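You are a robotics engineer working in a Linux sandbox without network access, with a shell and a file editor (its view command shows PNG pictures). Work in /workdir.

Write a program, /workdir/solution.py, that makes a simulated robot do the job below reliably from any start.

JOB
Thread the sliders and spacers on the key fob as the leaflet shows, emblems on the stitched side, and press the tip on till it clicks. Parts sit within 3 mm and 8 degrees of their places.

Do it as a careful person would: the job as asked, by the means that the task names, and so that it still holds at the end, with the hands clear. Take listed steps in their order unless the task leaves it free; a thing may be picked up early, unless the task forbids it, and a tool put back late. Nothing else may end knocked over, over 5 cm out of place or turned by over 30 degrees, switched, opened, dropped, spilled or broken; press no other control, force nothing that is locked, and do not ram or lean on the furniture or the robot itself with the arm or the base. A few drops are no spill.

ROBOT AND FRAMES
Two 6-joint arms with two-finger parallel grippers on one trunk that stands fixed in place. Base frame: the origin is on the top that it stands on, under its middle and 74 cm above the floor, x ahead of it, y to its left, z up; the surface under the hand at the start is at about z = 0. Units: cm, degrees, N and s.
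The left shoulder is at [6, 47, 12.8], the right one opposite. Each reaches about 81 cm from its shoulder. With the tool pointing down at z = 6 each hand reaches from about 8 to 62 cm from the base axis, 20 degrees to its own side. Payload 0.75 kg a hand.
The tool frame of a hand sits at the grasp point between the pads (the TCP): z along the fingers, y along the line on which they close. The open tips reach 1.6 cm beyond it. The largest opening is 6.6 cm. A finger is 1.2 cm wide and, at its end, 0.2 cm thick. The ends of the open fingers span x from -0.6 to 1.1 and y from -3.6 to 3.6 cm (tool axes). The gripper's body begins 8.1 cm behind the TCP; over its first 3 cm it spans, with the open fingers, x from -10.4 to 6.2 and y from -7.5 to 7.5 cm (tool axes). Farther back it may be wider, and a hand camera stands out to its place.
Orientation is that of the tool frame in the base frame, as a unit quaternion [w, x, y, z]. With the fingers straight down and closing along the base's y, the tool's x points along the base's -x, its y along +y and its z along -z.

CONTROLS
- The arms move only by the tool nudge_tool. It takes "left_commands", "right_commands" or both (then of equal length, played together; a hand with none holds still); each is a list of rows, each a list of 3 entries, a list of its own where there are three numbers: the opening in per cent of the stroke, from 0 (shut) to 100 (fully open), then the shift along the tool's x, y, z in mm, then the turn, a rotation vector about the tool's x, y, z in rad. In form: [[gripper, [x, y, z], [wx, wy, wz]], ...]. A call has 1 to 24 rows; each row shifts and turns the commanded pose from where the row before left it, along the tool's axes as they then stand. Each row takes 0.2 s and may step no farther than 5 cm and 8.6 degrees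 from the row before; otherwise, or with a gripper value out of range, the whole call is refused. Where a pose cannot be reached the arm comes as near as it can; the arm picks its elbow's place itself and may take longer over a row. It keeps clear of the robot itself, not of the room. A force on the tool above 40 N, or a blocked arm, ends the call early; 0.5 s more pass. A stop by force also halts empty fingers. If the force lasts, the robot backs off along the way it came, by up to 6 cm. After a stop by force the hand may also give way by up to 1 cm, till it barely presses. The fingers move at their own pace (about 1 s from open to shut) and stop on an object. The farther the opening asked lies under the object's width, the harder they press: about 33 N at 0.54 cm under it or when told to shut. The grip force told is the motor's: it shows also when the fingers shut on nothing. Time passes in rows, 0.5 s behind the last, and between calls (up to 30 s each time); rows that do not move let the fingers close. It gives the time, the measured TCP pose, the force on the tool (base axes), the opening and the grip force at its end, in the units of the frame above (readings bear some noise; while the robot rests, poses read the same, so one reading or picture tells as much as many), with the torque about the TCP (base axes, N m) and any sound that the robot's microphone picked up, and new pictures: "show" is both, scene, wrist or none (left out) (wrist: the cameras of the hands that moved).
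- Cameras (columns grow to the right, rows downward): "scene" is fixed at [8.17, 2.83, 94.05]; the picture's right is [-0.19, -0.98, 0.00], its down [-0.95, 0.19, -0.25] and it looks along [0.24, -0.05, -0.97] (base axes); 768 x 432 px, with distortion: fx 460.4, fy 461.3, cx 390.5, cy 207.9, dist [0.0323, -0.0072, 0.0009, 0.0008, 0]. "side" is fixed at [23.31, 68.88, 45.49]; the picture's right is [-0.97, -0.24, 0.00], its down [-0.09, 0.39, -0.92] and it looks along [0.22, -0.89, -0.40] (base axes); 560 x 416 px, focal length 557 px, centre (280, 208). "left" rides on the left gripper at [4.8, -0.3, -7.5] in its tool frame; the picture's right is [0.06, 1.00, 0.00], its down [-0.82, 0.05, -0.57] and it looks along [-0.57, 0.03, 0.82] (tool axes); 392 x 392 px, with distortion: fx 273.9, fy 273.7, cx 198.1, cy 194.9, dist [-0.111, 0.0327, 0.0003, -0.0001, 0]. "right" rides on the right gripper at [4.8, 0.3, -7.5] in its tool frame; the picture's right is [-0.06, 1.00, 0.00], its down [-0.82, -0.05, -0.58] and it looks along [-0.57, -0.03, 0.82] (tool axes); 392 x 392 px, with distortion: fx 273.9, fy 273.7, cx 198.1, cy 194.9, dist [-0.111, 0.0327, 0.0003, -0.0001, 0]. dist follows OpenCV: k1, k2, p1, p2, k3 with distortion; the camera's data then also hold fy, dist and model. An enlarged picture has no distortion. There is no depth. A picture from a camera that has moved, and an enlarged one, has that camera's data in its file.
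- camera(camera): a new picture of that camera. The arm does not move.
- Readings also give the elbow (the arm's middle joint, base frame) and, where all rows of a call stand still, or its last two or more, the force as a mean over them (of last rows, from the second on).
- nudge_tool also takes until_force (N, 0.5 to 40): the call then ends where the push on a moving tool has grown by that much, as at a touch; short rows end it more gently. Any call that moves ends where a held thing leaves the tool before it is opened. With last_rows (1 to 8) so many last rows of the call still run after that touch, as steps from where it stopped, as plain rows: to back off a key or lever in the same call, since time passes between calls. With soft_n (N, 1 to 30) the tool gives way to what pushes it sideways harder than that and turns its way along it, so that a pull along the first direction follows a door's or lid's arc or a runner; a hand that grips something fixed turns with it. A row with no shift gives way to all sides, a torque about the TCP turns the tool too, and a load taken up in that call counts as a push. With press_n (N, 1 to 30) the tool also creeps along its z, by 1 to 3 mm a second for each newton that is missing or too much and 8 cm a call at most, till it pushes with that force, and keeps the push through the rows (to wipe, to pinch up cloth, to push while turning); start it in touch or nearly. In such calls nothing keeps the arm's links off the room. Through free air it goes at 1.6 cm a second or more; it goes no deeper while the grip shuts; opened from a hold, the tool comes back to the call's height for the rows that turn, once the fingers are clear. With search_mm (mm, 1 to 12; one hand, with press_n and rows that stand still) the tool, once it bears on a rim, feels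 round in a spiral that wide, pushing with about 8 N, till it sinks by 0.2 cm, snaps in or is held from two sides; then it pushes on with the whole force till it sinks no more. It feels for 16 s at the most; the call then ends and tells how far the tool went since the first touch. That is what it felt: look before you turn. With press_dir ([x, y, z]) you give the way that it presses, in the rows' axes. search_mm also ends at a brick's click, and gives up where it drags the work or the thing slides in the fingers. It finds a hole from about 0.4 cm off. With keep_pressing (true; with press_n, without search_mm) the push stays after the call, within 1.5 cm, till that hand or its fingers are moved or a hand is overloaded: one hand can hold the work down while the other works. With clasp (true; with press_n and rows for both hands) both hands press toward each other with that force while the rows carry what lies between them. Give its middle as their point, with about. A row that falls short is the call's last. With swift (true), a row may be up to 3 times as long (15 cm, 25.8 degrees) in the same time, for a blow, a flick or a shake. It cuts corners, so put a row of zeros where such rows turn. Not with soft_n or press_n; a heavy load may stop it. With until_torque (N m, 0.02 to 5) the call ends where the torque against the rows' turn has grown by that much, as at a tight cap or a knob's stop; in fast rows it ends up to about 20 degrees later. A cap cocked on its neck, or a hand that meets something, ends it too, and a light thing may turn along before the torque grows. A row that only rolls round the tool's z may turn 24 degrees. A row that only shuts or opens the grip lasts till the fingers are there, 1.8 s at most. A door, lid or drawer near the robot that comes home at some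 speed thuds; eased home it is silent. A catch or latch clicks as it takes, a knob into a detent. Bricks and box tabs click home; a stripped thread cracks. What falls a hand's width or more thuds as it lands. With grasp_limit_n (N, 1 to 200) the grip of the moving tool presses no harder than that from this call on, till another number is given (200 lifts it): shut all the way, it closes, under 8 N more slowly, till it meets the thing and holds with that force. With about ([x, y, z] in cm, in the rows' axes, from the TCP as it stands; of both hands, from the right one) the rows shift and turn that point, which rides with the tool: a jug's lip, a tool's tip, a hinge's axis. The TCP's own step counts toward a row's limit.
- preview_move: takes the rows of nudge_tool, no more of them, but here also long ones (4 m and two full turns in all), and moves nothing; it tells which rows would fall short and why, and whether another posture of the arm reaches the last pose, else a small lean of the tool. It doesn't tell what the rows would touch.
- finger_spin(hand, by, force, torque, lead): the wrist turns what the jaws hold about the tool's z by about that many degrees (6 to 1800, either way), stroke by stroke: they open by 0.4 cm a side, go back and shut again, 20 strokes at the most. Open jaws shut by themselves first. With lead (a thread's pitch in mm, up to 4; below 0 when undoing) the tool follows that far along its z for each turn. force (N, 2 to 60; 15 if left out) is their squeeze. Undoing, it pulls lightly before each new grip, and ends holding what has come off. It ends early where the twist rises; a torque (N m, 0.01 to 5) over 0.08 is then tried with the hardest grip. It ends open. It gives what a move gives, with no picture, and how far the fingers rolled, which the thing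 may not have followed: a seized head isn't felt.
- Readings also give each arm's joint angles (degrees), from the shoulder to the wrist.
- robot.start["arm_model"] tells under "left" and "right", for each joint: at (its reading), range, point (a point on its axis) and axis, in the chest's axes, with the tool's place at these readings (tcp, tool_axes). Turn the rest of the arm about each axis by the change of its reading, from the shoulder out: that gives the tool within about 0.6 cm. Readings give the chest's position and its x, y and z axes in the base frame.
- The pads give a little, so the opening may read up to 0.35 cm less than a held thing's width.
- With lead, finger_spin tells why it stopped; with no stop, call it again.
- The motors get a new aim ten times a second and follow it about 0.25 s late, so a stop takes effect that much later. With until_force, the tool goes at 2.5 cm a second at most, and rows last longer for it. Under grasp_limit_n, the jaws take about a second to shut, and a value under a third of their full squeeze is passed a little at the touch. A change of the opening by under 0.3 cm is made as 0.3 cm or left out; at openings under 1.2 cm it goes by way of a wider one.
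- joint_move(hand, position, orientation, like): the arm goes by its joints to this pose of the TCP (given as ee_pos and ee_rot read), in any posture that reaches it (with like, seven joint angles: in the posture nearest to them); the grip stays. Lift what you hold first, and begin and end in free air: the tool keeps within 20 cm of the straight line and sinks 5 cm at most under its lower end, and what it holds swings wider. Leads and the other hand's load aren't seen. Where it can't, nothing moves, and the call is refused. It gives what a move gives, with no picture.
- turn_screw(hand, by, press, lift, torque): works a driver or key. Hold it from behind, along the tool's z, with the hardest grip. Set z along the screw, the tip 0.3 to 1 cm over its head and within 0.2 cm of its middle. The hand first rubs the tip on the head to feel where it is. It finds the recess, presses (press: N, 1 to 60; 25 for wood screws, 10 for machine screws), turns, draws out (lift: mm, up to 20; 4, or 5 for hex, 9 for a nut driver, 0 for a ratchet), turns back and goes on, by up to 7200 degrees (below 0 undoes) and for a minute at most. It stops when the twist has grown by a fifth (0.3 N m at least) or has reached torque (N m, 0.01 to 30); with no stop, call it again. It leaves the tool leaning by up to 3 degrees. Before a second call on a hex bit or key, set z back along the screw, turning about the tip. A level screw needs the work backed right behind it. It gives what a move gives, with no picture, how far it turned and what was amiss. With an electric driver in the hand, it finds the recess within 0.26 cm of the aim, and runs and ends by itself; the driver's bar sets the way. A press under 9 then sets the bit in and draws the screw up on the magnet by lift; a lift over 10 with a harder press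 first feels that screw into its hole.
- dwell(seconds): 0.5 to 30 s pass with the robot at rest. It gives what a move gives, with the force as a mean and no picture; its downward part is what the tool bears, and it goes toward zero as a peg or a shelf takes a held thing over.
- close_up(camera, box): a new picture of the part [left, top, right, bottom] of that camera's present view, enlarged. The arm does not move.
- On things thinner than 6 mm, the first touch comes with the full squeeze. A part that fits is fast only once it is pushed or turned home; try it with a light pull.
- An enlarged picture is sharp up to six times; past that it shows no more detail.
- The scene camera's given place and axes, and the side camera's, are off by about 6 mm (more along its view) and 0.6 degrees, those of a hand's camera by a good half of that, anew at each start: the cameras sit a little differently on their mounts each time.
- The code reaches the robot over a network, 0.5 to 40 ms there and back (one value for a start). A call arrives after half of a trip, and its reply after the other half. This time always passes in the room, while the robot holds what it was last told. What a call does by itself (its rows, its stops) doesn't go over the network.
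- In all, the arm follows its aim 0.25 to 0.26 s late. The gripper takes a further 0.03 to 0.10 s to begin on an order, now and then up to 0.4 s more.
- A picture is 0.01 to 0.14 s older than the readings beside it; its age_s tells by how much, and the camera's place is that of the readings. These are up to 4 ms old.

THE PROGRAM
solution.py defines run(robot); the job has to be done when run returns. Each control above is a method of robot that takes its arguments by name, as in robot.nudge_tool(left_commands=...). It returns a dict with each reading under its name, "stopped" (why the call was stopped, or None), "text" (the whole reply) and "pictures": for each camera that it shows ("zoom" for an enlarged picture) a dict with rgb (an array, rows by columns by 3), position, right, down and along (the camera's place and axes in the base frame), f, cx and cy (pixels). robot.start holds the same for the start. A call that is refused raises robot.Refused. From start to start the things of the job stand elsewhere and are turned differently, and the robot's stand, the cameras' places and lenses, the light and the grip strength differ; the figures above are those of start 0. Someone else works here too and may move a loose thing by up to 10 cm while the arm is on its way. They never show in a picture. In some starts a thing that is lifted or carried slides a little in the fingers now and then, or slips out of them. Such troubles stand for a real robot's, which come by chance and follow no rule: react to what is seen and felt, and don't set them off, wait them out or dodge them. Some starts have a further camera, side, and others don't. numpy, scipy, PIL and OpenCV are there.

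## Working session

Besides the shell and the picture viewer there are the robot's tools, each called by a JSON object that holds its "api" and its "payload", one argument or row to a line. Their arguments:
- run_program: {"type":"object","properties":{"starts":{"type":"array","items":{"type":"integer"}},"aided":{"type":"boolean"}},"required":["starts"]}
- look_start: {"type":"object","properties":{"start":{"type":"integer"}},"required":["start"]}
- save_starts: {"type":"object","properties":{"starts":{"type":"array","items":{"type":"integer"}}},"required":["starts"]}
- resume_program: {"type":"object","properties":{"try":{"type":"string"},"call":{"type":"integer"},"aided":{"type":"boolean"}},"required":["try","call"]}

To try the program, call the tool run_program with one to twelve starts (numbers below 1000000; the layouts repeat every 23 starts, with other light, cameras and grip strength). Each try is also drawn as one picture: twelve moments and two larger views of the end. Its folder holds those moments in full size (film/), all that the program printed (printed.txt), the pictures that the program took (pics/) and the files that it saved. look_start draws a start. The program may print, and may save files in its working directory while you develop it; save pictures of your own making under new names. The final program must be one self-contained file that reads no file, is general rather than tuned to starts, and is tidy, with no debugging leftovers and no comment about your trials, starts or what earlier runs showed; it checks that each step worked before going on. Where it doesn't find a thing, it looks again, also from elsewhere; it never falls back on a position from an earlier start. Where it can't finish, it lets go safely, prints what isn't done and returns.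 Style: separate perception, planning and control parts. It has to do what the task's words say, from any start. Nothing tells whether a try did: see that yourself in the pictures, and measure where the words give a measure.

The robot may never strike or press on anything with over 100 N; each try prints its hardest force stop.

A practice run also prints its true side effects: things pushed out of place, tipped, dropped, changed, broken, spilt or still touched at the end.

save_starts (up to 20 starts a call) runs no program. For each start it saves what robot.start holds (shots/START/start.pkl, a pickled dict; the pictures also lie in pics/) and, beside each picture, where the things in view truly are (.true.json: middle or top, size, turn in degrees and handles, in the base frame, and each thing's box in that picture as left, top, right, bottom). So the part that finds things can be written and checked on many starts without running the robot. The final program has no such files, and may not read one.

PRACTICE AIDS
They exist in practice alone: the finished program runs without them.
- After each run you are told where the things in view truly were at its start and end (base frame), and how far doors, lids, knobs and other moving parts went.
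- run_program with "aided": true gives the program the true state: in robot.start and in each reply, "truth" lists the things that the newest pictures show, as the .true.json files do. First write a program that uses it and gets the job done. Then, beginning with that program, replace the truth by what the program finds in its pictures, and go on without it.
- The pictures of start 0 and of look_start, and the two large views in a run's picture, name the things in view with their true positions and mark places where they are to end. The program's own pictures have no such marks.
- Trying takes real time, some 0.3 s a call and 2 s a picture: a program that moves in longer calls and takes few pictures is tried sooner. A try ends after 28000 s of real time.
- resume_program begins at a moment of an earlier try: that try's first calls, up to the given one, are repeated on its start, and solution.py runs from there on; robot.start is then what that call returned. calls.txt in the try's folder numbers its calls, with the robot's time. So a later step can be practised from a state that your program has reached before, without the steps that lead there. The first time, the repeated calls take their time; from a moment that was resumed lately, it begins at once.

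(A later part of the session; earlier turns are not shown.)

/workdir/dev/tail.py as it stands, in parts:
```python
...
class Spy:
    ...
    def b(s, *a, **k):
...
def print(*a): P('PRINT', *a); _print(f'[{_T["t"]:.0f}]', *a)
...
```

View /workdir/runs/019_start235/film.png

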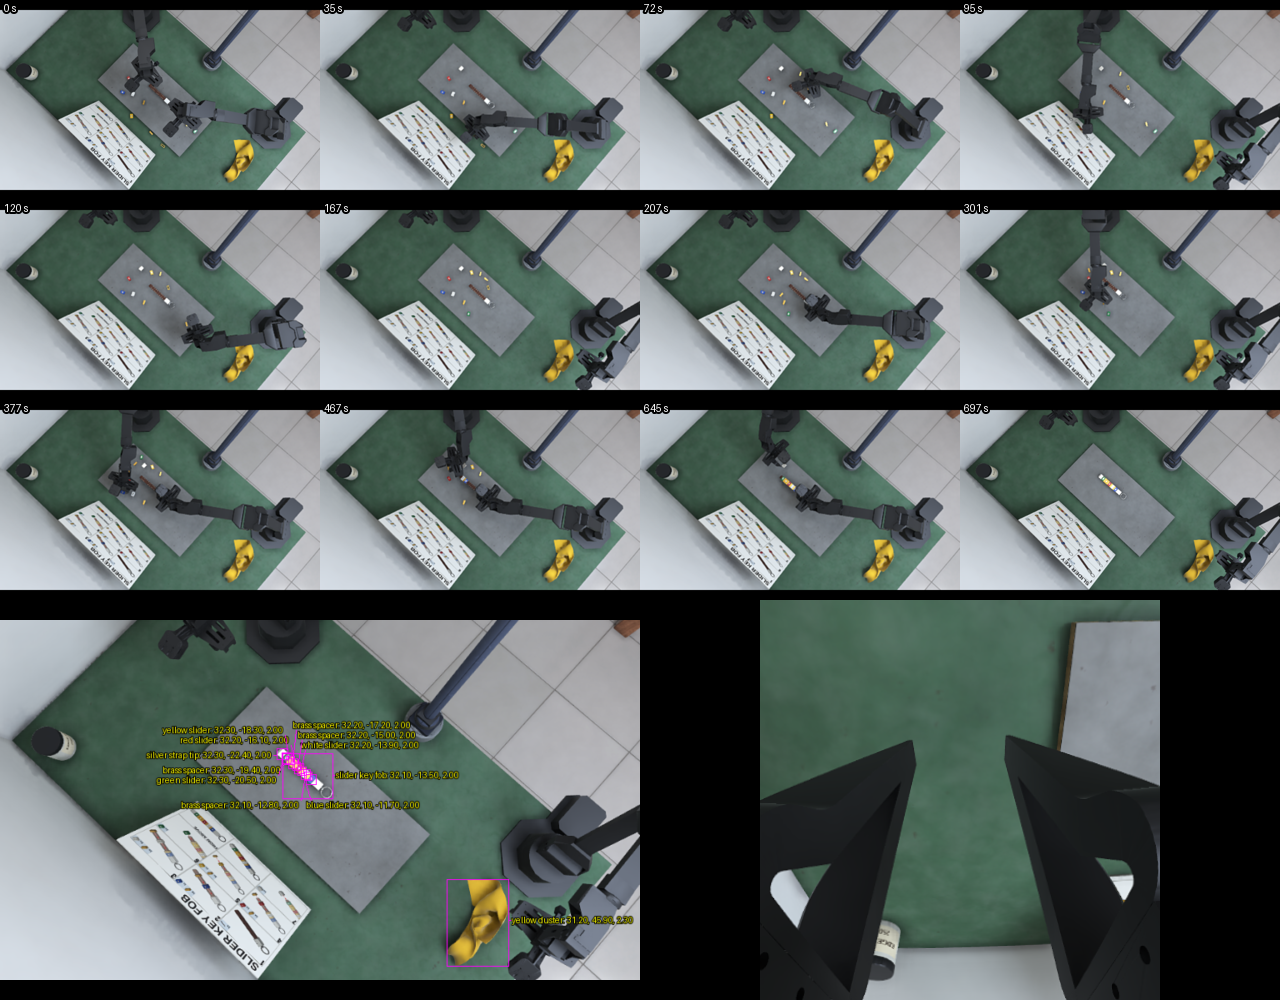

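```bash
cd /workdir; awk -F'[][ ]' '$2>=185 && $2<=300' runs/019_start235/events.txt | cut -c1-210 | head -90
```

```text
[186 L21 c150]    settle r 0 tries [ 0.08 -0.03  0.02]
[190 L22 c154]    sight brass spacer merit 6.0 share 1.0 [-0.01 -0.04 -0.64] [-1.5 -0.   2.5] reach 1.5
[190 L22 c154]    learn r moved hand [0.02 0.05 0.19] [1.1 0.1 0. ] thing [ 0.01  0.02 -0.  ] [-0.1 -0.   2.3] err [1.01 0.75 0.18] [ 1.8  1.2 -2. ]
[190 L22 c154] INSPECT white slider [ 42.92 -18.14   1.95]
[196 L23 c158]    sight white slider merit 12.4 share 1.0 [-0.01  0.08  0.19] [-1.1  0.7  0.2] reach 1.4
[196 L23 c158]    emblem 0.69
[196 L23 c158]    learn r moved hand [-0.01 -0.06 -0.04] [-0.1  0.  -0. ] thing [0.   0.01 0.  ] [-0.  -0.   0.2] err [ 0.81  0.75 -0.03] [ 1.3  1.1 -1.7]
[196 L23 c158] HOLD_FOB
[205 L24 c163]    track 0.9 len 28.0 [ 0.23 -0.36  0.22] [ 0.5 -0.2  0.8] chi 0.7
[205 L24 c163]    learn l moved hand [-0.16 -0.16 -0.23] [-0.1 -0.1 -0.6] thing [0.07 0.02 0.01] [-0.   0.   0.2] err [ 0.39  0.53 -0.59] [ 2.  -2.2 -2.1]
[207 L24 c164]    settle l 0 tries [-0.01 -0.06  0.09]
[207 L25 c165]    track 0.88 len 25.8 [-0.08 -0.04 -0.04] [-0.  0.  0.] chi 0.1
[207 L25 c165]    learn l moved hand [-0.02  0.05  0.03] [ 0. -0. -0.] thing [ 0.02 -0.02 -0.01] [ 0. -0.  0.] err [ 0.35  0.58 -0.55] [ 2.  -2.2 -2.1]
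[208 L25 c166]    settle l 0 tries [-0.01  0.06 -0.11]
[210 L25 c167]    close 2.2 2.2 33.1
[212 L25 c168] STOPPED stopped in row 3 (left hand): the held thing left the tool; the commanded pose is now the measured one
[212 L25 c168] PRINT Looking again, as a move ended early (stopped in row 3 (left hand): the held thing left the tool; the commanded pose is now the measured one).
[212 L25 c168] SURVEY
[212 L25 c168] FREE_FOB
[214 L25 c170] PRINT Looking again, as the fob is no longer held.
[214 L25 c170] SURVEY
[219 L25 c184]    find fob 0.94
[219 L25 c184]    load 0 bare 11.5 gap 0.0 merit 20.0 share 0.94 slid 0.0
[219 L25 c184]    load 1 bare 0.25 gap 0.0 merit 16.3 share 0.84 slid -0.2
[219 L25 c184]   load 0 fob [ 33.61 -14.97   1.95] 91.9 board [36.25 -7.6   0.7 ]
[219 L25 c184]    blue slider [ 46.02 -22.77   1.95] up [-0. -0.  1.] ev 0.6
[219 L25 c184]    brass spacer [ 42.28 -10.65   1.95] up [-0. -0.  1.] ev 0.0
[219 L25 c184]    white slider [ 42.89 -18.09   1.95] up [0. 0. 1.] ev 0.69
[219 L25 c184]    brass spacer [ 40.13 -14.58   1.95] up [0. 0. 1.] ev 0.0
[219 L25 c184]    red slider [ 38.32 -25.5    1.95] up [-0.  0.  1.] ev 0.6
[219 L25 c184]    brass spacer [ 24.95 -14.79   1.95] up [0. 0. 1.] ev 0.0
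[219 L25 c184]    yellow slider [ 27.62 -18.78   1.95] up [-0.  0.  1.] ev 1.79
[219 L25 c184]    brass spacer [ 24.97 -10.6    1.95] up [-0.  0.  1.] ev 0.0
[219 L25 c184]    green slider [44.96 -4.69  1.95] up [-0.  0.  1.] ev 1.78
[219 L25 c184]    silver tip [ 29.82 -24.7    1.96] up [-0.  0.  1.] ev 0.0
[219 L25 c184] HOLD_FOB
[236 L26 c187]    track 0.44 len 27.5 [-0.44  0.23  0.89] [-0.1  0.2  0.4] chi 8.4
[236 L26 c187] PRINT Looking again, as the fob is not where it was.
[236 L26 c187] SURVEY
[242 L26 c202]    find fob 0.94
[242 L26 c202]    load 0 bare 11.5 gap 0.0 merit 19.9 share 0.94 slid 0.0
[242 L26 c202]    load 1 bare 0.25 gap 0.0 merit 16.3 share 0.84 slid -0.2
[242 L26 c202]   load 0 fob [ 33.31 -21.41   1.95] 91.2 board [36.25 -7.6   0.7 ]
[242 L26 c202]    blue slider [ 46.02 -22.77   1.95] up [-0. -0.  1.] ev 0.9
[242 L26 c202]    brass spacer [ 24.97 -10.6    1.95] up [-0.  0.  1.] ev 0.0
[242 L26 c202]    white slider [ 42.89 -18.09   1.95] up [0. 0. 1.] ev 0.69
[242 L26 c202]    brass spacer [ 24.95 -14.79   1.95] up [0. 0. 1.] ev 0.0
[242 L26 c202]    red slider [ 38.32 -25.5    1.95] up [-0.  0.  1.] ev 0.9
[242 L26 c202]    brass spacer [ 40.13 -14.58   1.95] up [ 0. -0.  1.] ev 0.0
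[242 L26 c202]    yellow slider [ 27.62 -18.78   1.95] up [-0.  0.  1.] ev 2.09
[242 L26 c202]    brass spacer [ 42.29 -10.65   1.95] up [ 0. -0.  1.] ev 0.0
[242 L26 c202]    green slider [44.96 -4.69  1.95] up [-0.  0.  1.] ev 2.08
[242 L26 c202]    silver tip [ 29.82 -24.7    1.96] up [-0.  0.  1.] ev 0.0
[242 L26 c202] LAY_OUT silver tip right 0>0 [ 29.82 -24.7    1.96] [ 27.58 -24.64   1.97]
[242 L26 c202] APPROACH right lean 0 open 3.5 cost 0.0 silver tip [ 29.82 -24.7    1.96]
[257 L27 c205]    sight silver tip merit 12.0 share 0.88 [0.08 0.03 0.02] [ 3.  -0.   0.4] reach 1.4
[257 L27 c205]    learn r moved hand [-0.09  0.02 -0.01] [-0.4 -0.2 -0. ] thing [ 0.02 -0.    0.  ] [0. 0. 0.] err [ 0.69  0.78 -0.07] [ 0.8  0.9 -2. ]
[257 L27 c205] TAKE right lean 0 open 3.5 cost 0.0 silver tip [ 29.84 -24.7    1.97]
[259 L27 c206]    settle r 0 tries [ 0.02  0.08 -0.01]
[260 L27 c207]    settle r 0 tries [-0.02 -0.03  0.04]
[261 L27 c208]    close 2.12 1.99 33.0
[262 L28 c210]    track 0.83 len 9.8 [-0.01  0.01 -0.04] [ 0.4 -0.4 -0.1] chi 0.1
[262 L28 c210] SET_DOWN right
[267 L28 c214]    settle r 0 tries [-0.05  0.04 -0.02]
[270 L29 c218]    sight silver tip merit 10.9 share 0.88 [ 0.04 -0.03 -0.07] [ 1.2 -0.3  0.1] reach 1.4
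[270 L29 c218]    learn r moved hand [-0.02  0.01  0.08] [-0.1  0.  -0. ] thing [ 0.03 -0.04 -0.  ] [ 0.   0.  -0.2] err [0.68 0.79 0.01] [ 0.7  0.9 -2. ]
[270 L29 c218] LAY_OUT brass spacer right 0>-0 [ 24.97 -10.6    1.95] [ 35.1  -28.6    1.95]
[270 L29 c218] APPROACH right lean 0 open 2.2 cost 0.0 brass spacer [ 24.97 -10.6    1.95]
[276 L30 c222]    sight brass spacer merit 6.7 share 0.96 [-0.    0.22 -0.25] [ 0.5 -1.5  0.2] reach 1.4
[276 L30 c222]    learn r moved hand [ 0.03 -0.1   0.01] [-0.2  0.1 -0.1] thing [-0.01  0.02 -0.  ] [ 0.  -0.   0.4] err [ 0.74  0.65 -0.02] [ 0.5  1.2 -2. ]
[276 L30 c222] TAKE right lean -0 open 2.2 cost 0.0 brass spacer [ 24.96 -10.58   1.95]
[277 L30 c223]    settle r 0 tries [ 0.06 -0.02 -0.07]
[278 L30 c224]    settle r 0 tries [-0.01  0.03  0.07]
[279 L30 c225]    close 0.8 0.66 32.7
[281 L31 c227]    track 0.98 len 3.8 [-0.02  0.06  0.03] [ 1.4 -0.5  0.3] chi 0.5
[281 L31 c227] SET_DOWN right
[288 L31 c233]    settle r 2 tries [-0.08  0.03 -0.08]
[291 L32 c237]    sight brass spacer merit 6.8 share 0.98 [-0.07  0.05 -0.08] [ 0.6 -0.1  0.7] reach 1.5
[291 L32 c237]    learn r moved hand [ 0.01 -0.01  0.03] [-0. -0. -0.] thing [-0.06  0.03 -0.  ] [ 0.  -0.   0.8] err [0.8  0.74 0.  ] [ 0.9  0.9 -2.1]
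[291 L32 c237] LAY_OUT brass spacer right -0>-0 [ 40.13 -14.58   1.95] [ 30.1  -28.62   1.95]
[291 L32 c237] APPROACH right lean -0 open 2.2 cost 0.0 brass spacer [ 40.13 -14.58   1.95]
[296 L33 c241]    sight brass spacer merit 7.7 share 0.99 [ 0.03 -0.05 -0.03] [-0.4  0.5  0.2] reach 1.4
[296 L33 c241]    learn r moved hand [-0.03  0.04  0.03] [ 0.1  0.  -0. ] thing [ 0.01 -0.01 -0.  ] [-0.   0.   0.2] err [ 0.74  0.78 -0.01] [ 1.   1.1 -1.9]
[296 L33 c241] TAKE right lean -0 open 2.2 cost 0.0 brass spacer [ 40.14 -14.59   1.95]
[297 L33 c242]    settle r 0 tries [ 0.04 -0.05 -0.  ]
[298 L33 c243]    settle r 0 tries [0.01 0.12 0.01]
[300 L33 c244]    close 0.8 0.7 32.8
```

```bash
cd /workdir; awk -F'[][ ]' '$2>=335 && $2<=520' runs/019_start233/events.txt | cut -c1-200 | grep -v "^.\{0,22\}   \(brass\|red\|yellow\|green\|silver\)" | head -150
```

```text
[340 L56 c285]    sight white slider merit 17.4 share 0.92 [-0.44 -0.53 -0.44] [-0.8 -1.1 -1.8] reach 1.4
[340 L56 c285]    emblem 0.65
[340 L56 c285]    learn r moved hand [0.37 0.41 0.4 ] [ 0.5 -0.2  0.5] thing [-0.08 -0.08 -0.  ] [ 0.  -0.  -0.7] err [0.08 2.   0.15] [-0.2 -3.  -0.8]
[340 L56 c285] TAKE right lean 28 open 3.7 cost 0.1 white slider [27.33 -8.59  1.95]
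[342 L56 c286]    settle r 0 tries [-0.04  0.06  0.02]
[342 L56 c287]    settle r 0 tries [-0.07  0.   -0.02]
[344 L56 c288]    close 2.3 2.24 32.4
[345 L56 c289] THREAD
[351 L57 c293]    track 0.85 len 12.8 [-0.04 -0.01  0.04] [-0.7 -0.4  0.3] chi 0.3
[351 L57 c293]    track 0.76 len 29.5 [-0.05 -0.15  0.05] [-0.4  0.6  0.1] chi 0.4
[351 L57 c293]   LOOK [-2.95  0.23 -0.07] [-0.6 -1.2  0.5] F [-0.  0.  4.] Fl [ 0. -0. -1.] fob z 4.26 tilt [-1.3 -1.1] sd [0.02 0.14 0.06]
[354 L57 c295]   ADV -1.9 [0.   0.02] -> [-1.98  0.07 -0.06] [0.2 0.3 0. ] F [-8.  9.  0.] Fl [ 0. -1. -2.] left moved [-0.    0.01  0.  ]
[355 L57 c296]   ADV -1.45 [0.   0.02] -> [-1.43 -0.05  0.06] [ 0.   0.2 -0. ] F [-9.  8. -1.] Fl [-0.  1. -1.] left moved [0. 0. 0.]
[355 L58 c297]    track 0.82 len 12.8 [-0.02 -0.    0.01] [-0.2 -0.  -0.1] chi 0.1
[355 L58 c297]    track 0.79 len 32.1 [-0.01  0.05  0.03] [-0.  -0.1  0.1] chi 1.3
[355 L58 c297]   LOOK [-1.43 -0.1   0.04] [-0.   0.3 -0.1] F [-9.  8. -1.] Fl [-0.  1. -1.] fob z 4.29 tilt [-1.2 -1.1] sd [0.02 0.09 0.05]
[357 L58 c298]   ADV -0.85 [0.   0.02] -> [-0.83 -0.08  0.02] [-0.1  0.3 -0.1] F [-9.  8. -0.] Fl [ 1.  0. -0.] left moved [0. 0. 0.]
[358 L58 c299]   ADV -0.3 [0.   0.02] -> [-0.35 -0.01  0.09] [-0.1  0.3 -0.1] F [-9.  8. -0.] Fl [-0.  1. -1.] left moved [ 0.    0.   -0.01]
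[358 L59 c300]    track 0.83 len 12.9 [-0.01  0.    0.01] [-0.2 -0.1 -0.2] chi 0.0
[358 L59 c300]    track 0.73 len 27.6 [ 0.01  0.02 -0.01] [0.2 0.3 0.2] chi 1.1
[358 L59 c300]   LOOK [-0.36 -0.02  0.11] [-0.1  0.1 -0.3] F [-9.  8. -0.] Fl [-0.  1. -1.] fob z 4.27 tilt [-1.4 -1.1] sd [0.02 0.08 0.05]
[359 L59 c301]   ADV 0.15 [0.   0.02] -> [ 0.15 -0.07  0.04] [-0.1  0.2 -0.3] F [-9.  8. -1.] Fl [ 0. -0. -1.] left moved [0. 0. 0.]
[360 L59 c302]   ADV 0.75 [0.   0.01] -> [ 0.17 -0.12 -0.06] [ 0.1  0.5 -0.8] F [-12.   8.   0.] Fl [ 1. -1. -1.] left moved [ 0.2  -0.24 -0.03]
[360 L60 c303]    track 0.8 len 12.9 [-0.01  0.    0.01] [-0.2 -0.  -0.3] chi 0.0
[360 L60 c303]    track 0.77 len 25.3 [-0.07 -0.02  0.  ] [0.1 0.3 0.1] chi 0.5
[360 L60 c303]   LOOK [ 0.19 -0.1  -0.04] [ 0.   0.3 -0.9] F [-12.   8.   0.] Fl [ 1. -1. -1.] fob z 4.2 tilt [-1.5 -1.2] sd [0.02 0.09 0.05]
[360 L60 c303]   BACK OFF
[363 L61 c305]    track 0.84 len 12.9 [-0. -0.  0.] [-0.2 -0.  -0.2] chi 0.0
[363 L61 c305]    track 0.76 len 30.6 [-0.07 -0.04 -0.  ] [ 0.1 -0.3  0. ] chi 0.4
[363 L61 c305]   LOOK [-2.85 -0.31 -0.08] [ 0.1  0.4 -0.5] F [ 10. -10.  -2.] Fl [ 0. -1. -1.] fob z 4.25 tilt [-1.4 -1.1] sd [0.02 0.11 0.06]
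[365 L61 c307]   ADV -1.9 [0.   0.02] -> [-1.84  0.08 -0.02] [-0.1 -0.3  0.2] F [-8.  7.  0.] Fl [ 1. -1. -0.] left moved [0. 0. 0.]
[366 L61 c308]   ADV -1.45 [0.   0.02] -> [-1.44 -0.06  0.02] [-0.3 -0.5  0.1] F [-8.  7.  1.] Fl [-0.  0. -1.] left moved [-0.   -0.    0.01]
[366 L62 c309]    track 0.81 len 12.9 [-0.  0.  0.] [-0.2  0.1 -0.2] chi 0.0
[366 L62 c309]    track 0.75 len 31.4 [-0.06  0.01  0.02] [-0.1  0.2  0.1] chi 0.4
[366 L62 c309]   LOOK [-1.41 -0.07  0.01] [-0.3 -0.6  0. ] F [-8.  7.  1.] Fl [-0.  0. -1.] fob z 4.26 tilt [-1.5 -1.2] sd [0.02 0.09 0.05]
[368 L62 c310]   ADV -0.85 [0.   0.02] -> [-0.85 -0.01  0.02] [-0.3 -0.6  0. ] F [-9.  7.  0.] Fl [ 1. -1. -0.] left moved [-0.01  0.01 -0.  ]
[369 L62 c311]   ADV -0.3 [0.   0.02] -> [-0.26  0.01  0.05] [-0.4 -0.7  0. ] F [-8.  6.  1.] Fl [ 0. -0. -1.] left moved [0. 0. 0.]
[369 L63 c312]    track 0.82 len 12.8 [-0.01  0.    0.  ] [-0.2  0.1 -0.3] chi 0.0
[369 L63 c312]    track 0.73 len 27.1 [0.02 0.01 0.01] [ 0.  -0.1  0. ] chi 0.2
[369 L63 c312]   LOOK [-0.28 -0.01  0.03] [-0.4 -0.6 -0.1] F [-8.  6.  1.] Fl [ 0. -0. -1.] fob z 4.28 tilt [-1.4 -1.2] sd [0.02 0.08 0.05]
[370 L63 c313]   ADV 0.15 [0.   0.02] -> [ 0.12 -0.07  0.04] [-0.5 -0.5 -0.2] F [-8.  8. -1.] Fl [-0. -1. -1.] left moved [0. 0. 0.]
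[371 L63 c314]   ADV 0.75 [0.   0.01] -> [ 0.25 -0.12 -0.03] [-0.6 -0.1 -0.7] F [-11.   8.  -0.] Fl [ 0.  0. -0.] left moved [ 0.1  -0.16 -0.01]
[371 L64 c315]    track 0.83 len 12.8 [-0.01 -0.    0.01] [-0.2  0.  -0.3] chi 0.0
[371 L64 c315]    track 0.76 len 24.8 [-0.    0.01  0.  ] [ 0.2  0.3 -0.1] chi 0.4
[371 L64 c315]   LOOK [ 0.24 -0.12 -0.02] [-0.6 -0.3 -0.7] F [-11.   8.  -1.] Fl [ 0.  0. -0.] fob z 4.24 tilt [-1.5 -1.1] sd [0.02 0.09 0.05]
[371 L64 c315]   BACK OFF
[374 L65 c317]    track 0.85 len 12.9 [-0. -0.  0.] [-0.1  0.  -0.1] chi 0.0
[374 L65 c317]    track 0.77 len 30.2 [-0.   -0.02  0.02] [-0.1 -0.3 -0.1] chi 0.4
[374 L65 c317]   LOOK [-2.88 -0.17 -0.09] [-0.3 -0.2 -0.2] F [ 10. -10.  -2.] Fl [ 0. -1. -1.] fob z 4.27 tilt [-1.3 -1.1] sd [0.02 0.11 0.05]
[376 L65 c319]   ADV -1.9 [0.   0.12] -> [-1.9  -0.03 -0.  ] [0.1 0.3 0.1] F [-9.  7.  0.] Fl [ 1. -0. -0.] left moved [-0.01 -0.   -0.  ]
[377 L65 c320]   ADV -1.45 [0.   0.12] -> [-1.45 -0.03  0.01] [-0.1  0.3 -0. ] F [-9.  7. -1.] Fl [-0. -2. -1.] left moved [0. 0. 0.]
[377 L66 c321]    track 0.81 len 12.8 [ 0.  0. -0.] [-0.1 -0.  -0.2] chi 0.0
[377 L66 c321]    track 0.78 len 32.1 [ 0.03  0.01 -0.02] [ 0.  -0.2  0. ] chi 0.4
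[377 L66 c321]   LOOK [-1.45 -0.04  0.02] [-0.1  0.4 -0.1] F [-9.  7. -1.] Fl [-0. -2. -1.] fob z 4.25 tilt [-1.1 -1.1] sd [0.02 0.08 0.05]
[379 L66 c322]   ADV -0.85 [0.   0.12] -> [-0.72 -0.16  0.16] [-0.1  0.4 -0.1] F [-9.  8. -1.] Fl [ 1. -0. -1.] left moved [-0.01  0.01  0.  ]
[380 L66 c323]   ADV -0.3 [0.   0.12] -> [-0.37  0.02  0.2 ] [-0.1  0.4  0.1] F [-10.   7.  -0.] Fl [ 0. -1. -0.] left moved [0. 0. 0.]
[380 L67 c324]    track 0.83 len 12.8 [-0.01 -0.    0.  ] [-0.1  0.  -0.2] chi 0.0
[380 L67 c324]    track 0.78 len 25.8 [ 0.01 -0.    0.02] [0.1 0.4 0.1] chi 1.3
[380 L67 c324]   LOOK [-0.39  0.02  0.19] [-0.2  0.2 -0. ] F [-10.   7.  -0.] Fl [ 0. -1. -0.] fob z 4.26 tilt [-1.3 -1.1] sd [0.02 0.08 0.05]
[381 L67 c325]   ADV 0.15 [0.   0.12] -> [ 0.12 -0.04  0.18] [-0.1  0.2 -0.2] F [-9.  8. -1.] Fl [-0. -1.  0.] left moved [0. 0. 0.]
[382 L67 c326]   ADV 0.75 [0.   0.06] -> [ 0.25 -0.   -0.04] [-0.1  0.4 -0.6] F [-11.   8.  -0.] Fl [ 2. -0. -1.] left moved [ 0.13 -0.17 -0.01]
[382 L68 c327]    track 0.82 len 12.9 [-0.01 -0.    0.  ] [-0.1  0.  -0.1] chi 0.0
[382 L68 c327]    track 0.77 len 25.4 [-0.05  0.04 -0.04] [0.2 0.  0.1] chi 0.6
[382 L68 c327]   LOOK [ 0.28 -0.04  0.  ] [-0.1  0.4 -0.7] F [-11.   8.  -0.] Fl [ 2. -0. -1.] fob z 4.2 tilt [-1.3 -1.1] sd [0.02 0.09 0.05]
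[382 L68 c327]   BACK OFF
[385 L69 c329]    track 0.83 len 12.9 [-0. -0.  0.] [-0.1 -0.  -0.1] chi 0.0
[385 L69 c329]    track 0.77 len 31.0 [ 0.01 -0.04  0.04] [-0.  -0.1  0. ] chi 0.2
[385 L69 c329]   LOOK [-2.74 -0.28  0.  ] [-0.   0.5 -0.4] F [ 9. -9. -2.] Fl [ 0. -1. -1.] fob z 4.21 tilt [-1.2 -1.1] sd [0.02 0.11 0.06]
[387 L69 c331]   ADV -1.9 [ 0.  -0.1] -> [-2.16  0.28 -0.41] [0.1 0.4 0.1] F [-8.  8.  0.] Fl [-0. -1. -0.] left moved [-0.01  0.   -0.  ]
[388 L69 c332]   ADV -1.45 [ 0.  -0.1] -> [-1.43  0.03 -0.15] [ 0.1  0.5 -0. ] F [-9.  7. -1.] Fl [ 0. -0. -1.] left moved [0. 0. 0.]
[388 L70 c333]    track 0.81 len 12.9 [-0. -0.  0.] [-0. -0.  0.] chi 0.0
[388 L70 c333]    track 0.79 len 31.6 [-0.02 -0.01 -0.04] [-0.1 -0.3 -0. ] chi 1.4
[388 L70 c333]   LOOK [-1.4   0.04 -0.12] [0.1 0.6 0. ] F [-9.  7. -1.] Fl [ 0. -0. -1.] fob z 4.21 tilt [-1.1 -1. ] sd [0.02 0.09 0.05]
[390 L70 c334]   ADV -0.85 [ 0.  -0.1] -> [-0.84  0.01 -0.12] [0.1 0.6 0.1] F [-8.  7.  0.] Fl [ 0.  1. -0.] left moved [0. 0. 0.]
[391 L70 c335]   ADV -0.3 [ 0.  -0.1] -> [-0.27  0.06 -0.11] [0.1 0.6 0.1] F [-9.  8. -0.] Fl [ 0.  0. -1.] left moved [-0.01  0.01  0.  ]
[391 L71 c336]    track 0.84 len 12.9 [-0. -0.  0.] [-0.1  0.  -0.2] chi 0.0
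[391 L71 c336]    track 0.74 len 27.9 [-0.06  0.01  0.01] [-0.1  0.1  0.1] chi 0.3
[391 L71 c336]   LOOK [-0.25  0.05 -0.11] [0.1 0.6 0. ] F [-9.  8. -0.] Fl [ 0.  0. -1.] fob z 4.21 tilt [-1.1 -1.1] sd [0.02 0.08 0.05]
[392 L71 c337]   ADV 0.15 [ 0.  -0.1] -> [ 0.16 -0.05 -0.03] [ 0.1  0.6 -0. ] F [-9.  8. -1.] Fl [-0. -1. -1.] left moved [-0.   -0.    0.01]
[393 L71 c338]   ADV 0.75 [ 0.   -0.05] -> [ 0.34  0.01 -0.11] [ 0.2  0.8 -0.4] F [-12.   9.  -0.] Fl [ 2. -0. -1.] left moved [ 0.12 -0.15 -0.01]
[393 L72 c339]    track 0.83 len 12.9 [-0.01 -0.    0.  ] [ 0.   0.1 -0.1] chi 0.0
[393 L72 c339]    track 0.76 len 25.5 [ 0.03  0.05 -0.02] [0.2 0.2 0. ] chi 0.6
[393 L72 c339]   LOOK [ 0.32 -0.03 -0.09] [ 0.1  0.6 -0.4] F [-12.   9.  -0.] Fl [ 2. -0. -1.] fob z 4.18 tilt [-1.2 -1.1] sd [0.02 0.09 0.05]
[393 L72 c339]   BACK OFF
[396 L73 c341]    track 0.85 len 13.0 [ 0.01  0.   -0.  ] [-0.1 -0.  -0.1] chi 0.0
[396 L73 c341]    track 0.78 len 31.2 [ 0.02 -0.01  0.04] [ 0.1 -0.   0. ] chi 0.1
[396 L73 c341]   LOOK [-2.98 -0.25  0.05] [ 0.2  1.  -0.4] F [ 9. -9. -3.] Fl [ 1.  0. -1.] fob z 4.21 tilt [-1.2 -1.1] sd [0.02 0.11 0.06]
[398 L73 c343]   ADV -1.9 [0.12 0.  ] -> [-2.17  0.43 -0.4 ] [ 0.2 -0.   0.2] F [-6.  5.  2.] Fl [-0. -1. -1.] left moved [ 0.  0. -0.]
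[400 L73 c344]   ADV -1.45 [0.12 0.  ] -> [-1.37  0.18 -0.18] [ 0.2  0.1 -0.3] F [-7.  8. -1.] Fl [ 1.  1. -0.] left moved [-0.01 -0.   -0.  ]
[400 L74 c345]    track 0.81 len 12.9 [ 0. -0. -0.] [-0. -0. -0.] chi 0.0
[400 L74 c345]    track 0.77 len 31.7 [-0.07 -0.03 -0.06] [-0.1 -0.4 -0.2] chi 3.7
[400 L74 c345]   LOOK [-1.29  0.21 -0.13] [ 0.2  0.3 -0.1] F [-7.  7. -1.] Fl [ 1.  1. -0.] fob z 4.21 tilt [-1.1 -1.1] sd [0.02 0.09 0.05]
[401 L74 c346]   ADV -0.85 [0.12 0.  ] -> [-0.84  0.11  0.03] [ 0.2  0.2 -0. ] F [-8.  8. -1.] Fl [ 0. -1. -2.] left moved [-0.    0.01  0.  ]
[402 L74 c347]   ADV -0.3 [0.12 0.  ] -> [-0.33  0.11 -0.04] [ 0.2  0.2 -0.1] F [-9.  8. -0.] Fl [-0. -0. -0.] left moved [0. 0. 0.]
[402 L75 c348]    track 0.82 len 12.9 [-0.01 -0.    0.  ] [ 0.   0.1 -0.1] chi 0.0
[402 L75 c348]    track 0.73 len 27.9 [-0.06  0.    0.03] [-0.  -0.   0.1] chi 0.3
[402 L75 c348]   LOOK [-0.31  0.11 -0.05] [ 0.2  0.3 -0.1] F [-9.  8. -0.] Fl [-0. -0. -0.] fob z 4.22 tilt [-1.  -1.1] sd [0.02 0.08 0.05]
[403 L75 c349]   ADV 0.15 [0.12 0.  ] -> [ 0.09  0.19 -0.06] [ 0.2  0.5 -0. ] F [-10.   8.  -0.] Fl [ 0. -0. -1.] left moved [-0.01 -0.    0.01]
[404 L75 c350]   ADV 0.75 [0.06 0.  ] -> [ 0.38  0.07 -0.08] [ 0.3  0.7 -0.1] F [-11.   8.   0.] Fl [ 2. -0.  0.] left moved [ 0.15 -0.16 -0.02]
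[404 L76 c351]    track 0.83 len 12.9 [-0. -0.  0.] [ 0.  0. -0.] chi 0.0
[404 L76 c351]    track 0.76 len 25.3 [ 0.02 -0.    0.  ] [0.2 0.3 0. ] chi 0.4
[404 L76 c351]   LOOK [ 0.36  0.07 -0.08] [ 0.3  0.5 -0.1] F [-11.   8.   0.] Fl [ 2. -1.  0.] fob z 4.19 tilt [-1.1 -1.1] sd [0.02 0.09 0.05]
[404 L76 c351]   BACK OFF
[407 L77 c353]    track 0.86 len 13.0 [0. 0. 0.] [-0.1 -0.  -0.1] chi 0.0
[407 L77 c353]    track 0.75 len 31.3 [-0.01 -0.    0.04] [ 0.1  0.  -0.2] chi 0.2
[407 L77 c353]   LOOK [-2.94  0.04 -0.11] [0.2 0.9 0. ] F [ 10. -10.  -2.] Fl [ 0. -0. -1.] fob z 4.21 tilt [-1.1 -1.1] sd [0.02 0.11 0.06]
[409 L77 c355]   ADV -1.9 [-0.12  0.  ] -> [-1.91 -0.12 -0.04] [-0.1 -0.1  0. ] F [-8.  8.  1.] Fl [ 0. -0. -0.] left moved [-0.   -0.    0.01]
[410 L77 c356]   ADV -1.45 [-0.12  0.  ] -> [-1.27 -0.08 -0.04] [-0.1 -0.3  0. ] F [-9.  7.  1.] Fl [ 1. -1. -0.] left moved [-0.01  0.01  0.  ]
[410 L78 c357]    track 0.81 len 12.9 [-0. -0.  0.] [-0.1  0.  -0. ] chi 0.0
[410 L78 c357]    track 0.78 len 32.0 [ 0.02 -0.01 -0.06] [ 0.  -0.3  0. ] chi 1.2
[410 L78 c357]   LOOK [-1.26 -0.07  0.  ] [-0.1 -0.1  0. ] F [-9.  7.  1.] Fl [ 1. -1. -0.] fob z 4.22 tilt [-1.  -1.1] sd [0.02 0.09 0.05]
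[412 L78 c358]   ADV -0.85 [-0.12  0.  ] -> [-0.79 -0.25  0.02] [-0.2 -0.2 -0. ] F [-9.  7. -0.] Fl [ 0.  1. -1.] left moved [0. 0. 0.]
[412 L78 c359]   ADV -0.3 [-0.12  0.  ] -> [-0.32 -0.08  0.05] [-0.1 -0.3  0. ] F [-9.  7.  0.] Fl [ 1. -1. -1.] left moved [0. 0. 0.]
[412 L79 c360]    track 0.83 len 12.8 [-0.01 -0.    0.  ] [ 0.   0.1 -0. ] chi 0.0
[412 L79 c360]    track 0.77 len 27.3 [-0.01  0.   -0.  ] [0.1 0.1 0. ] chi 0.1
[412 L79 c360]   LOOK [-0.32 -0.09  0.05] [-0.1 -0.3 -0. ] F [-9.  7.  0.] Fl [ 1. -1. -1.] fob z 4.21 tilt [-1.1 -1.1] sd [0.02 0.08 0.05]
[414 L79 c361]   ADV 0.15 [-0.12  0.  ] -> [ 0.14 -0.14 -0.02] [-0.2 -0.2 -0. ] F [-9.  8. -0.] Fl [ 1. -1.  0.] left moved [-0.01 -0.   -0.  ]
[415 L79 c362]   ADV 0.75 [-0.06  0.  ] -> [ 0.35 -0.18  0.  ] [-0.3 -0.  -0.4] F [-11.   8.   0.] Fl [ 2. -0. -1.] left moved [ 0.16 -0.19 -0.01]
[415 L80 c363]    track 0.82 len 12.8 [-0. -0.  0.] [ 0.   0.  -0.1] chi 0.0
[415 L80 c363]    track 0.79 len 24.8 [-0.04  0.01  0.03] [ 0.   0.3 -0.1] chi 0.4
[415 L80 c363]   LOOK [ 0.35 -0.19 -0.  ] [-0.3 -0.2 -0.4] F [-11.   8.   0.] Fl [ 2. -0. -1.] fob z 4.18 tilt [-1.2 -1.1] sd [0.02 0.09 0.05]
[415 L80 c363]   BACK OFF
[417 L81 c365]    track 0.82 len 12.9 [-0.  0.  0.] [-0.1 -0.  -0.1] chi 0.0
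[417 L81 c365]    track 0.76 len 30.5 [ 0.05 -0.04  0.05] [-0.  -0.2  0.3] chi 0.5
[417 L81 c365]   LOOK [-2.76 -0.34 -0.02] [ 0.2 -0.2 -0.6] F [  9. -10.  -3.] Fl [-1. -1. -0.] fob z 4.2 tilt [-1.  -1.1] sd [0.02 0.11 0.05]
[417 L81 c365]   BACK OFF
[419 L81 c366] PRINT Looking again, as the white slider does not go on the strap.
[419 L81 c366] SURVEY
[419 L81 c366] SET_DOWN right
[426 L81 c370]    settle r 0 tries [ 0.09 -0.04 -0.06]
[430 L81 c373] FREE_FOB
[435 L81 c376] SET_DOWN left
[438 L81 c380]    settle l 3 tries [-0.03  0.06 -0.17]
[439 L82 c382]    track 0.85 len 29.0 [ 0.03 -0.11 -0.08] [ 0.2 -0.5  0.6] chi 0.3
[448 L82 c400]    find fob 0.91
[448 L82 c400]    load 2 bare 1.32 gap 0.2 merit 26.9 share 0.93 slid 0.0
[448 L82 c400]    load 1 bare 2.32 gap 0.0 merit 25.1 share 0.91 slid 0.0
[448 L82 c400]    load 3 bare 0.37 gap 0 merit 19.1 share 0.8 slid 0.0
[448 L82 c400]   load 2 fob [33.04 -4.73  1.98] 90.9 board [36.06  2.7   0.66]
[448 L82 c400]    white slider [27.5  -8.52  1.95] up [ 0. -0.  1.] ev 0.3
[448 L82 c400] HOLD_FOB
[466 L83 c403]    track 0.89 len 40.0 [ 0.04 -0.    0.08] [ 0.2 -0.5  0.2] chi 0.6
[466 L83 c403]    learn l moved hand [ 0.01  0.02 -0.15] [-0.3 -0.1 -0.1] thing [ 0.01 -0.01 -0.02] [0.1 0.  0.1] err [ 0.02  0.84 -0.57] [ 1.  -2.5 -0.4]
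[468 L83 c404]    settle l 0 tries [ 0.06 -0.02  0.09]
[468 L84 c405]    track 0.88 len 37.2 [-0.06 -0.01 -0.02] [ 0.3 -0.1  0. ] chi 0.1
[468 L84 c405]    learn l moved hand [-0.01  0.03  0.  ] [-0.  -0.1 -0. ] thing [ 0.01 -0.02 -0.01] [0. 0. 0.] err [-0.02  0.88 -0.56] [ 1.1 -2.5 -0.4]
[469 L84 c406]    settle l 0 tries [ 0.05  0.01 -0.05]
[471 L84 c407]    close 2.2 2.21 32.6
[473 L85 c410]    track 0.84 len 29.5 [ 0.02 -0.04 -0.04] [ 0.5 -0.3  0.2] chi 0.1
[473 L85 c410] APPROACH right lean 28 open 3.7 cost 0.1 white slider [27.5  -8.52  1.95]
```

```bash
cd /workdir; cat > dev/ent.py <<'EOF'
import sys,glob,re,numpy as np
num=r'[-\d.e]+'
def vecs(l): return [np.array([float(x) for x in v.split()]) for v in re.findall(r'\[([-\d. e]+)\]',l.split(']',1)[1])]
for d in sorted(sum((glob.glob(f'runs/{r}_*') for r in sys.argv[1:]),[])):
    L=open(d+'/events.txt').read().split('\n'); kind=None; print(d)
    for i,l in enumerate(L):
        if ' TAKE right' in l: kind=l.split('cost')[1].split()[1]
        if 'ADV 0.75' in l:
            a=vecs(L[i-1]); b=vecs(l); j=next((k for k in range(i,len(L)) if 'LOOK' in L[k] or 'PRINT' in L[k]))
            if 'PRINT' in L[j]: continue
            c=vecs(L[j]); nxt=L[j+1]
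            s=''
            if 'ADV' in nxt: n=vecs(nxt); s=f"next {nxt.split('ADV')[1].split()[0][:4]}->{n[1][0]:.2f} dF {n[3][0]-a[3][0]:.0f} lm {n[5][0]:.2f}"
            else: s=nxt.split(']')[1][:12]
            print(f"  {kind:7s} from {a[1]} d {c[0][0]:.2f} {c[0][1:]} dF {b[3][0]-a[3][0]:.0f} lm {b[5][:2]} | {s}")
EOF
python3 dev/ent.py 019
```

```text
runs/019_start230
  blue    from [ 0.11  0.13 -0.1 ] d 0.96 [-0.01 -0.1 ] dF 0 lm [-0. -0.] | next 2.65->2.55 dF -1 lm 0.04
  brass   from [ 0.15  0.01 -0.03] d 0.42 [-0.09 -0.11] dF -4 lm [ 0.12 -0.23] |    BACK OFF
  brass   from [ 0.22 -0.01  0.05] d 0.35 [-0.07 -0.  ] dF -3 lm [ 0.08 -0.13] |    BACK OFF
  brass   from [ 0.21 -0.08  0.12] d 0.26 [-0.13  0.1 ] dF -4 lm [ 0.11 -0.18] |    BACK OFF
  brass   from [ 0.16 -0.07 -0.03] d 0.54 [ 0.04 -0.22] dF 0 lm [ 0.03 -0.06] |    BACK OFF
  brass   from [ 0.1   0.08 -0.06] d 0.64 [ 0.01 -0.19] dF 0 lm [-0.  0.] | next 2.05->2.13 dF 1 lm -0.01
  white   from [ 0.6   0.04 -0.01] d 0.84 [-0.01 -0.05] dF 0 lm [0. 0.] | next 2.65->2.55 dF -1 lm -0.01
  brass   from [ 0.18 -0.04  0.07] d 0.79 [-0.02  0.04] dF 0 lm [0. 0.] | next 2.05->2.04 dF 0 lm 0.00
  red     from [ 0.08 -0.05  0.05] d 0.72 [-0.02  0.04] dF 0 lm [-0.  0.] | next 2.65->2.62 dF -1 lm 0.00
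  brass   from [0.13 0.05 0.06] d 0.77 [-0.03  0.02] dF 0 lm [ 0.01 -0.02] | next 2.05->2.05 dF 0 lm 0.02
  yellow  from [0.22 0.07 0.12] d 0.78 [0.01 0.06] dF 0 lm [ 0.01 -0.01] | next 2.65->2.51 dF -1 lm 0.01
  brass   from [ 0.1  -0.02 -0.01] d 0.76 [-0.02  0.05] dF -1 lm [-0.   -0.01] | next 2.05->1.99 dF -1 lm -0.00
  green   from [0.22 0.02 0.05] d 0.70 [ 0.03 -0.01] dF 1 lm [-0.   -0.01] | next 2.65->2.46 dF -1 lm 0.04
  silver  from [ 0.12 -0.03  0.06] d 0.25 [ 0.03 -0.01] dF -3 lm [ 0.1  -0.21] |    PRESS [ 0
runs/019_start232
  blue    from [ 0.13 -0.01  0.11] d 0.76 [-0.03 -0.  ] dF 0 lm [0. 0.] | next 2.65->2.64 dF -1 lm 0.02
  brass   from [0.17 0.04 0.03] d 0.80 [ 0.05 -0.02] dF -1 lm [0. 0.] | next 2.05->1.93 dF -1 lm 0.04
  white   from [0.16 0.04 0.03] d 0.72 [-0.    0.02] dF 1 lm [0. 0.] | next 2.65->2.64 dF 1 lm 0.01
  brass   from [ 0.12 -0.04  0.06] d 0.78 [0.02 0.04] dF -1 lm [0. 0.] | next 2.05->2.03 dF -1 lm 0.00
  red     from [ 0.11 -0.1  -0.  ] d 0.82 [0.04 0.01] dF -1 lm [0. 0.] | next 2.65->2.45 dF -1 lm 0.01
  brass   from [0.18 0.03 0.01] d 0.82 [0.01 0.05] dF 1 lm [ 0.04 -0.05] | next 2.05->1.98 dF 0 lm 0.01
  yellow  from [ 0.13 -0.04  0.02] d 0.73 [-0.02  0.03] dF 0 lm [ 0.01 -0.01] | next 2.65->2.60 dF -2 lm 0.02
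  brass   from [ 0.13 -0.04  0.01] d 0.75 [ 0.   -0.01] dF 0 lm [ 0.01 -0.01] | next 2.05->1.98 dF -1 lm -0.00
  green   from [0.19 0.01 0.04] d 0.73 [0.02 0.09] dF 0 lm [0. 0.] | next 2.65->2.53 dF -2 lm 0.03
  silver  from [ 0.06 -0.03 -0.06] d 0.25 [-0.01  0.01] dF -3 lm [ 0.2  -0.23] |    PRESS [ 0
runs/019_start233
  blue    from [ 0.15 -0.17  0.04] d 0.43 [ 0.06 -0.04] dF -1 lm [ 0.15 -0.15] |    BACK OFF
  blue    from [ 0.15 -0.02  0.02] d 0.20 [-0.05  0.09] dF -1 lm [ 0.22 -0.24] |    BACK OFF
  blue    from [ 0.11 -0.05 -0.1 ] d 0.70 [-0.01 -0.12] dF -2 lm [ 0.   -0.01] | next 2.65->2.06 dF -5 lm 0.27
  brass   from [ 0.11 -0.01 -0.01] d 0.15 [-0.01 -0.03] dF -3 lm [ 0.27 -0.34] |    BACK OFF
  brass   from [0.11 0.03 0.02] d 0.64 [-0.01 -0.15] dF 0 lm [ 0.01 -0.03] | next 2.05->2.02 dF 0 lm -0.01
  white   from [ 0.15 -0.07  0.04] d 0.19 [-0.1  -0.04] dF -3 lm [ 0.2  -0.24] |    BACK OFF
  white   from [ 0.12 -0.07  0.04] d 0.24 [-0.12 -0.02] dF -3 lm [ 0.1  -0.16] |    BACK OFF
  white   from [ 0.12 -0.04  0.18] d 0.28 [-0.04  0.  ] dF -2 lm [ 0.13 -0.17] |    BACK OFF
  white   from [ 0.16 -0.05 -0.03] d 0.32 [-0.03 -0.09] dF -3 lm [ 0.12 -0.15] |    BACK OFF
  white   from [ 0.09  0.19 -0.06] d 0.36 [ 0.07 -0.08] dF -1 lm [ 0.15 -0.16] |    BACK OFF
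  white   from [ 0.14 -0.14 -0.02] d 0.35 [-0.19 -0.  ] dF -2 lm [ 0.16 -0.19] |    BACK OFF
  white   from [0.19 0.16 0.01] d 0.74 [ 0.01 -0.08] dF -1 lm [ 0.04 -0.03] | next 2.65->2.40 dF -2 lm 0.10
  brass   from [ 0.14 -0.06  0.06] d 0.80 [0.02 0.01] dF 0 lm [ 0.01 -0.01] | next 2.05->1.99 dF 0 lm -0.00
  red     from [ 0.12 -0.08  0.08] d 0.76 [0.04 0.1 ] dF 0 lm [ 0.01 -0.01] | next 2.65->2.64 dF -1 lm -0.01
  brass   from [0.22 0.01 0.04] d 0.69 [-0.05 -0.01] dF -1 lm [ 0.02 -0.04] | next 2.05->2.00 dF -2 lm 0.01
  yellow  from [ 0.26 -0.07  0.06] d 0.66 [-0.02  0.04] dF 0 lm [ 0.03 -0.04] | next 2.65->2.61 dF -2 lm 0.01
  brass   from [ 0.16 -0.03 -0.06] d 0.83 [-0.01  0.01] dF -2 lm [ 0.01 -0.  ] | next 2.05->2.02 dF -2 lm 0.02
  green   from [ 0.13 -0.05 -0.03] d 0.64 [0.06 0.05] dF -1 lm [ 0.03 -0.04] | next 2.65->2.53 dF -3 lm 0.07
  silver  from [ 0.13 -0.04  0.02] d 0.24 [0.02 0.03] dF -1 lm [ 0.19 -0.22] |    PRESS [0.
runs/019_start234
  blue    from [0.19 0.02 0.03] d 0.66 [-0.02 -0.03] dF -1 lm [0.01 0.  ] | next 2.65->2.58 dF 1 lm 0.00
  brass   from [ 0.15 -0.01  0.09] d 0.76 [-0.03 -0.03] dF 0 lm [ 0.   -0.01] | next 2.05->2.10 dF -1 lm 0.01
  white   from [ 0.08 -0.01 -0.01] d 0.73 [0.03 0.05] dF -1 lm [0. 0.] | next 2.65->2.67 dF -1 lm 0.00
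  brass   from [0.21 0.08 0.05] d 0.80 [0.01 0.03] dF -1 lm [0. 0.] | next 2.05->2.00 dF -2 lm 0.01
  red     from [0.14 0.02 0.03] d 0.81 [0.03 0.08] dF -1 lm [ 0.01 -0.01] | next 2.65->2.54 dF -1 lm 0.01
  brass   from [ 0.14 -0.06  0.06] d 0.78 [ 0.   -0.01] dF -2 lm [0. 0.] | next 2.05->2.01 dF -1 lm 0.01
  yellow  from [0.14 0.05 0.  ] d 0.73 [-0.03  0.04] dF -2 lm [ 0.   -0.01] | next 2.65->2.34 dF -2 lm 0.13
  brass   from [0.13 0.05 0.04] d 0.83 [-0.03  0.05] dF 0 lm [0. 0.] | next 2.05->2.02 dF -1 lm 0.01
  green   from [ 0.15 -0.    0.12] d 0.70 [0.02 0.02] dF 0 lm [-0. -0.] | next 2.65->2.61 dF -1 lm 0.00
  silver  from [ 0.09 -0.05  0.01] d 0.32 [-0.04  0.01] dF -3 lm [ 0.19 -0.26] |    PRESS [ 0
runs/019_start235
  blue    from [ 0.18  0.02 -0.03] d 0.70 [-0.02 -0.  ] dF 0 lm [0. 0.] | next 2.65->2.67 dF 0 lm 0.00
  brass   from [ 0.23 -0.05  0.01] d 0.67 [0.03 0.02] dF -2 lm [0. 0.] | next 2.05->2.01 dF -2 lm 0.01
  white   from [0.15 0.08 0.01] d 0.81 [-0.02  0.05] dF 0 lm [0. 0.] | next 2.65->2.55 dF -1 lm 0.01
  brass   from [0.17 0.01 0.01] d 0.72 [0.   0.03] dF -1 lm [-0.   -0.01] | next 2.05->1.97 dF 0 lm 0.01
  red     from [ 0.11 -0.02  0.07] d 0.75 [0.05 0.07] dF -1 lm [ 0.06 -0.08] | next 2.65->2.60 dF -2 lm -0.00
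  brass   from [ 0.13 -0.07  0.02] d 0.82 [-0.    0.07] dF 1 lm [ 0.01 -0.02] | next 2.05->1.90 dF -1 lm 0.00
  yellow  from [ 0.16 -0.02  0.03] d 0.74 [0.   0.05] dF -1 lm [ 0.01 -0.01] | next 2.65->2.56 dF -1 lm 0.02
  brass   from [0.11 0.04 0.06] d 0.74 [0.02 0.04] dF 0 lm [-0.   -0.01] | next 2.05->2.03 dF -1 lm 0.02
  green   from [ 0.19 -0.05  0.06] d 0.72 [0.02 0.06] dF 1 lm [ 0.02 -0.05] | next 2.65->2.52 dF -2 lm 0.01
  silver  from [ 0.11 -0.01  0.01] d 0.28 [-0.    0.02] dF -4 lm [ 0.08 -0.2 ] |    PRESS [ 0
runs/019_start236
  blue    from [ 0.14 -0.02  0.02] d 0.39 [-0.    0.02] dF -3 lm [ 0.25 -0.2 ] |    BACK OFF
  blue    from [ 0.17 -0.03  0.07] d 0.56 [-0.01  0.01] dF 0 lm [ 0.11 -0.11] | next 2.65->2.47 dF -1 lm 0.08
  brass   from [ 0.17 -0.08 -0.06] d 0.73 [0.02 0.02] dF 1 lm [ 0.01 -0.02] | next 2.05->2.01 dF -1 lm -0.00
  white   from [-0.04  0.03 -0.13] d -0.03 [ 0.04 -0.12] dF -5 lm [ 0.37 -0.33] |    BACK OFF
  white   from [ 0.12 -0.06  0.08] d 0.76 [-0.02  0.02] dF 2 lm [ 0.03 -0.03] | next 2.65->2.62 dF 1 lm 0.00
  brass   from [ 0.21 -0.09  0.05] d 0.73 [-0.04  0.  ] dF 1 lm [ 0.01 -0.01] | next 2.05->2.06 dF 1 lm 0.03
  red     from [ 0.24 -0.04  0.08] d 0.58 [0.01 0.04] dF 0 lm [0. 0.] | next 2.65->2.62 dF -2 lm 0.02
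  brass   from [ 0.16 -0.03 -0.04] d 0.64 [-0.02  0.03] dF -1 lm [ 0.01 -0.01] | next 2.05->2.14 dF -2 lm 0.04
  yellow  from [ 0.07 -0.    0.04] d 0.87 [-0.02  0.07] dF 0 lm [ 0.   -0.01] | next 2.65->2.67 dF -1 lm 0.04
  brass   from [ 0.18 -0.07  0.04] d 0.58 [-0.04 -0.03] dF -1 lm [ 0.02 -0.02] | next 2.05->2.06 dF -1 lm -0.00
  green   from [ 0.1  -0.02  0.11] d 0.85 [-0.    0.04] dF 0 lm [ 0.02 -0.01] | next 2.65->2.60 dF -1 lm 0.06
  silver  from [ 0.15 -0.04 -0.04] d 0.32 [-0.03 -0.02] dF -2 lm [ 0.21 -0.21] |    PRESS [ 0
```

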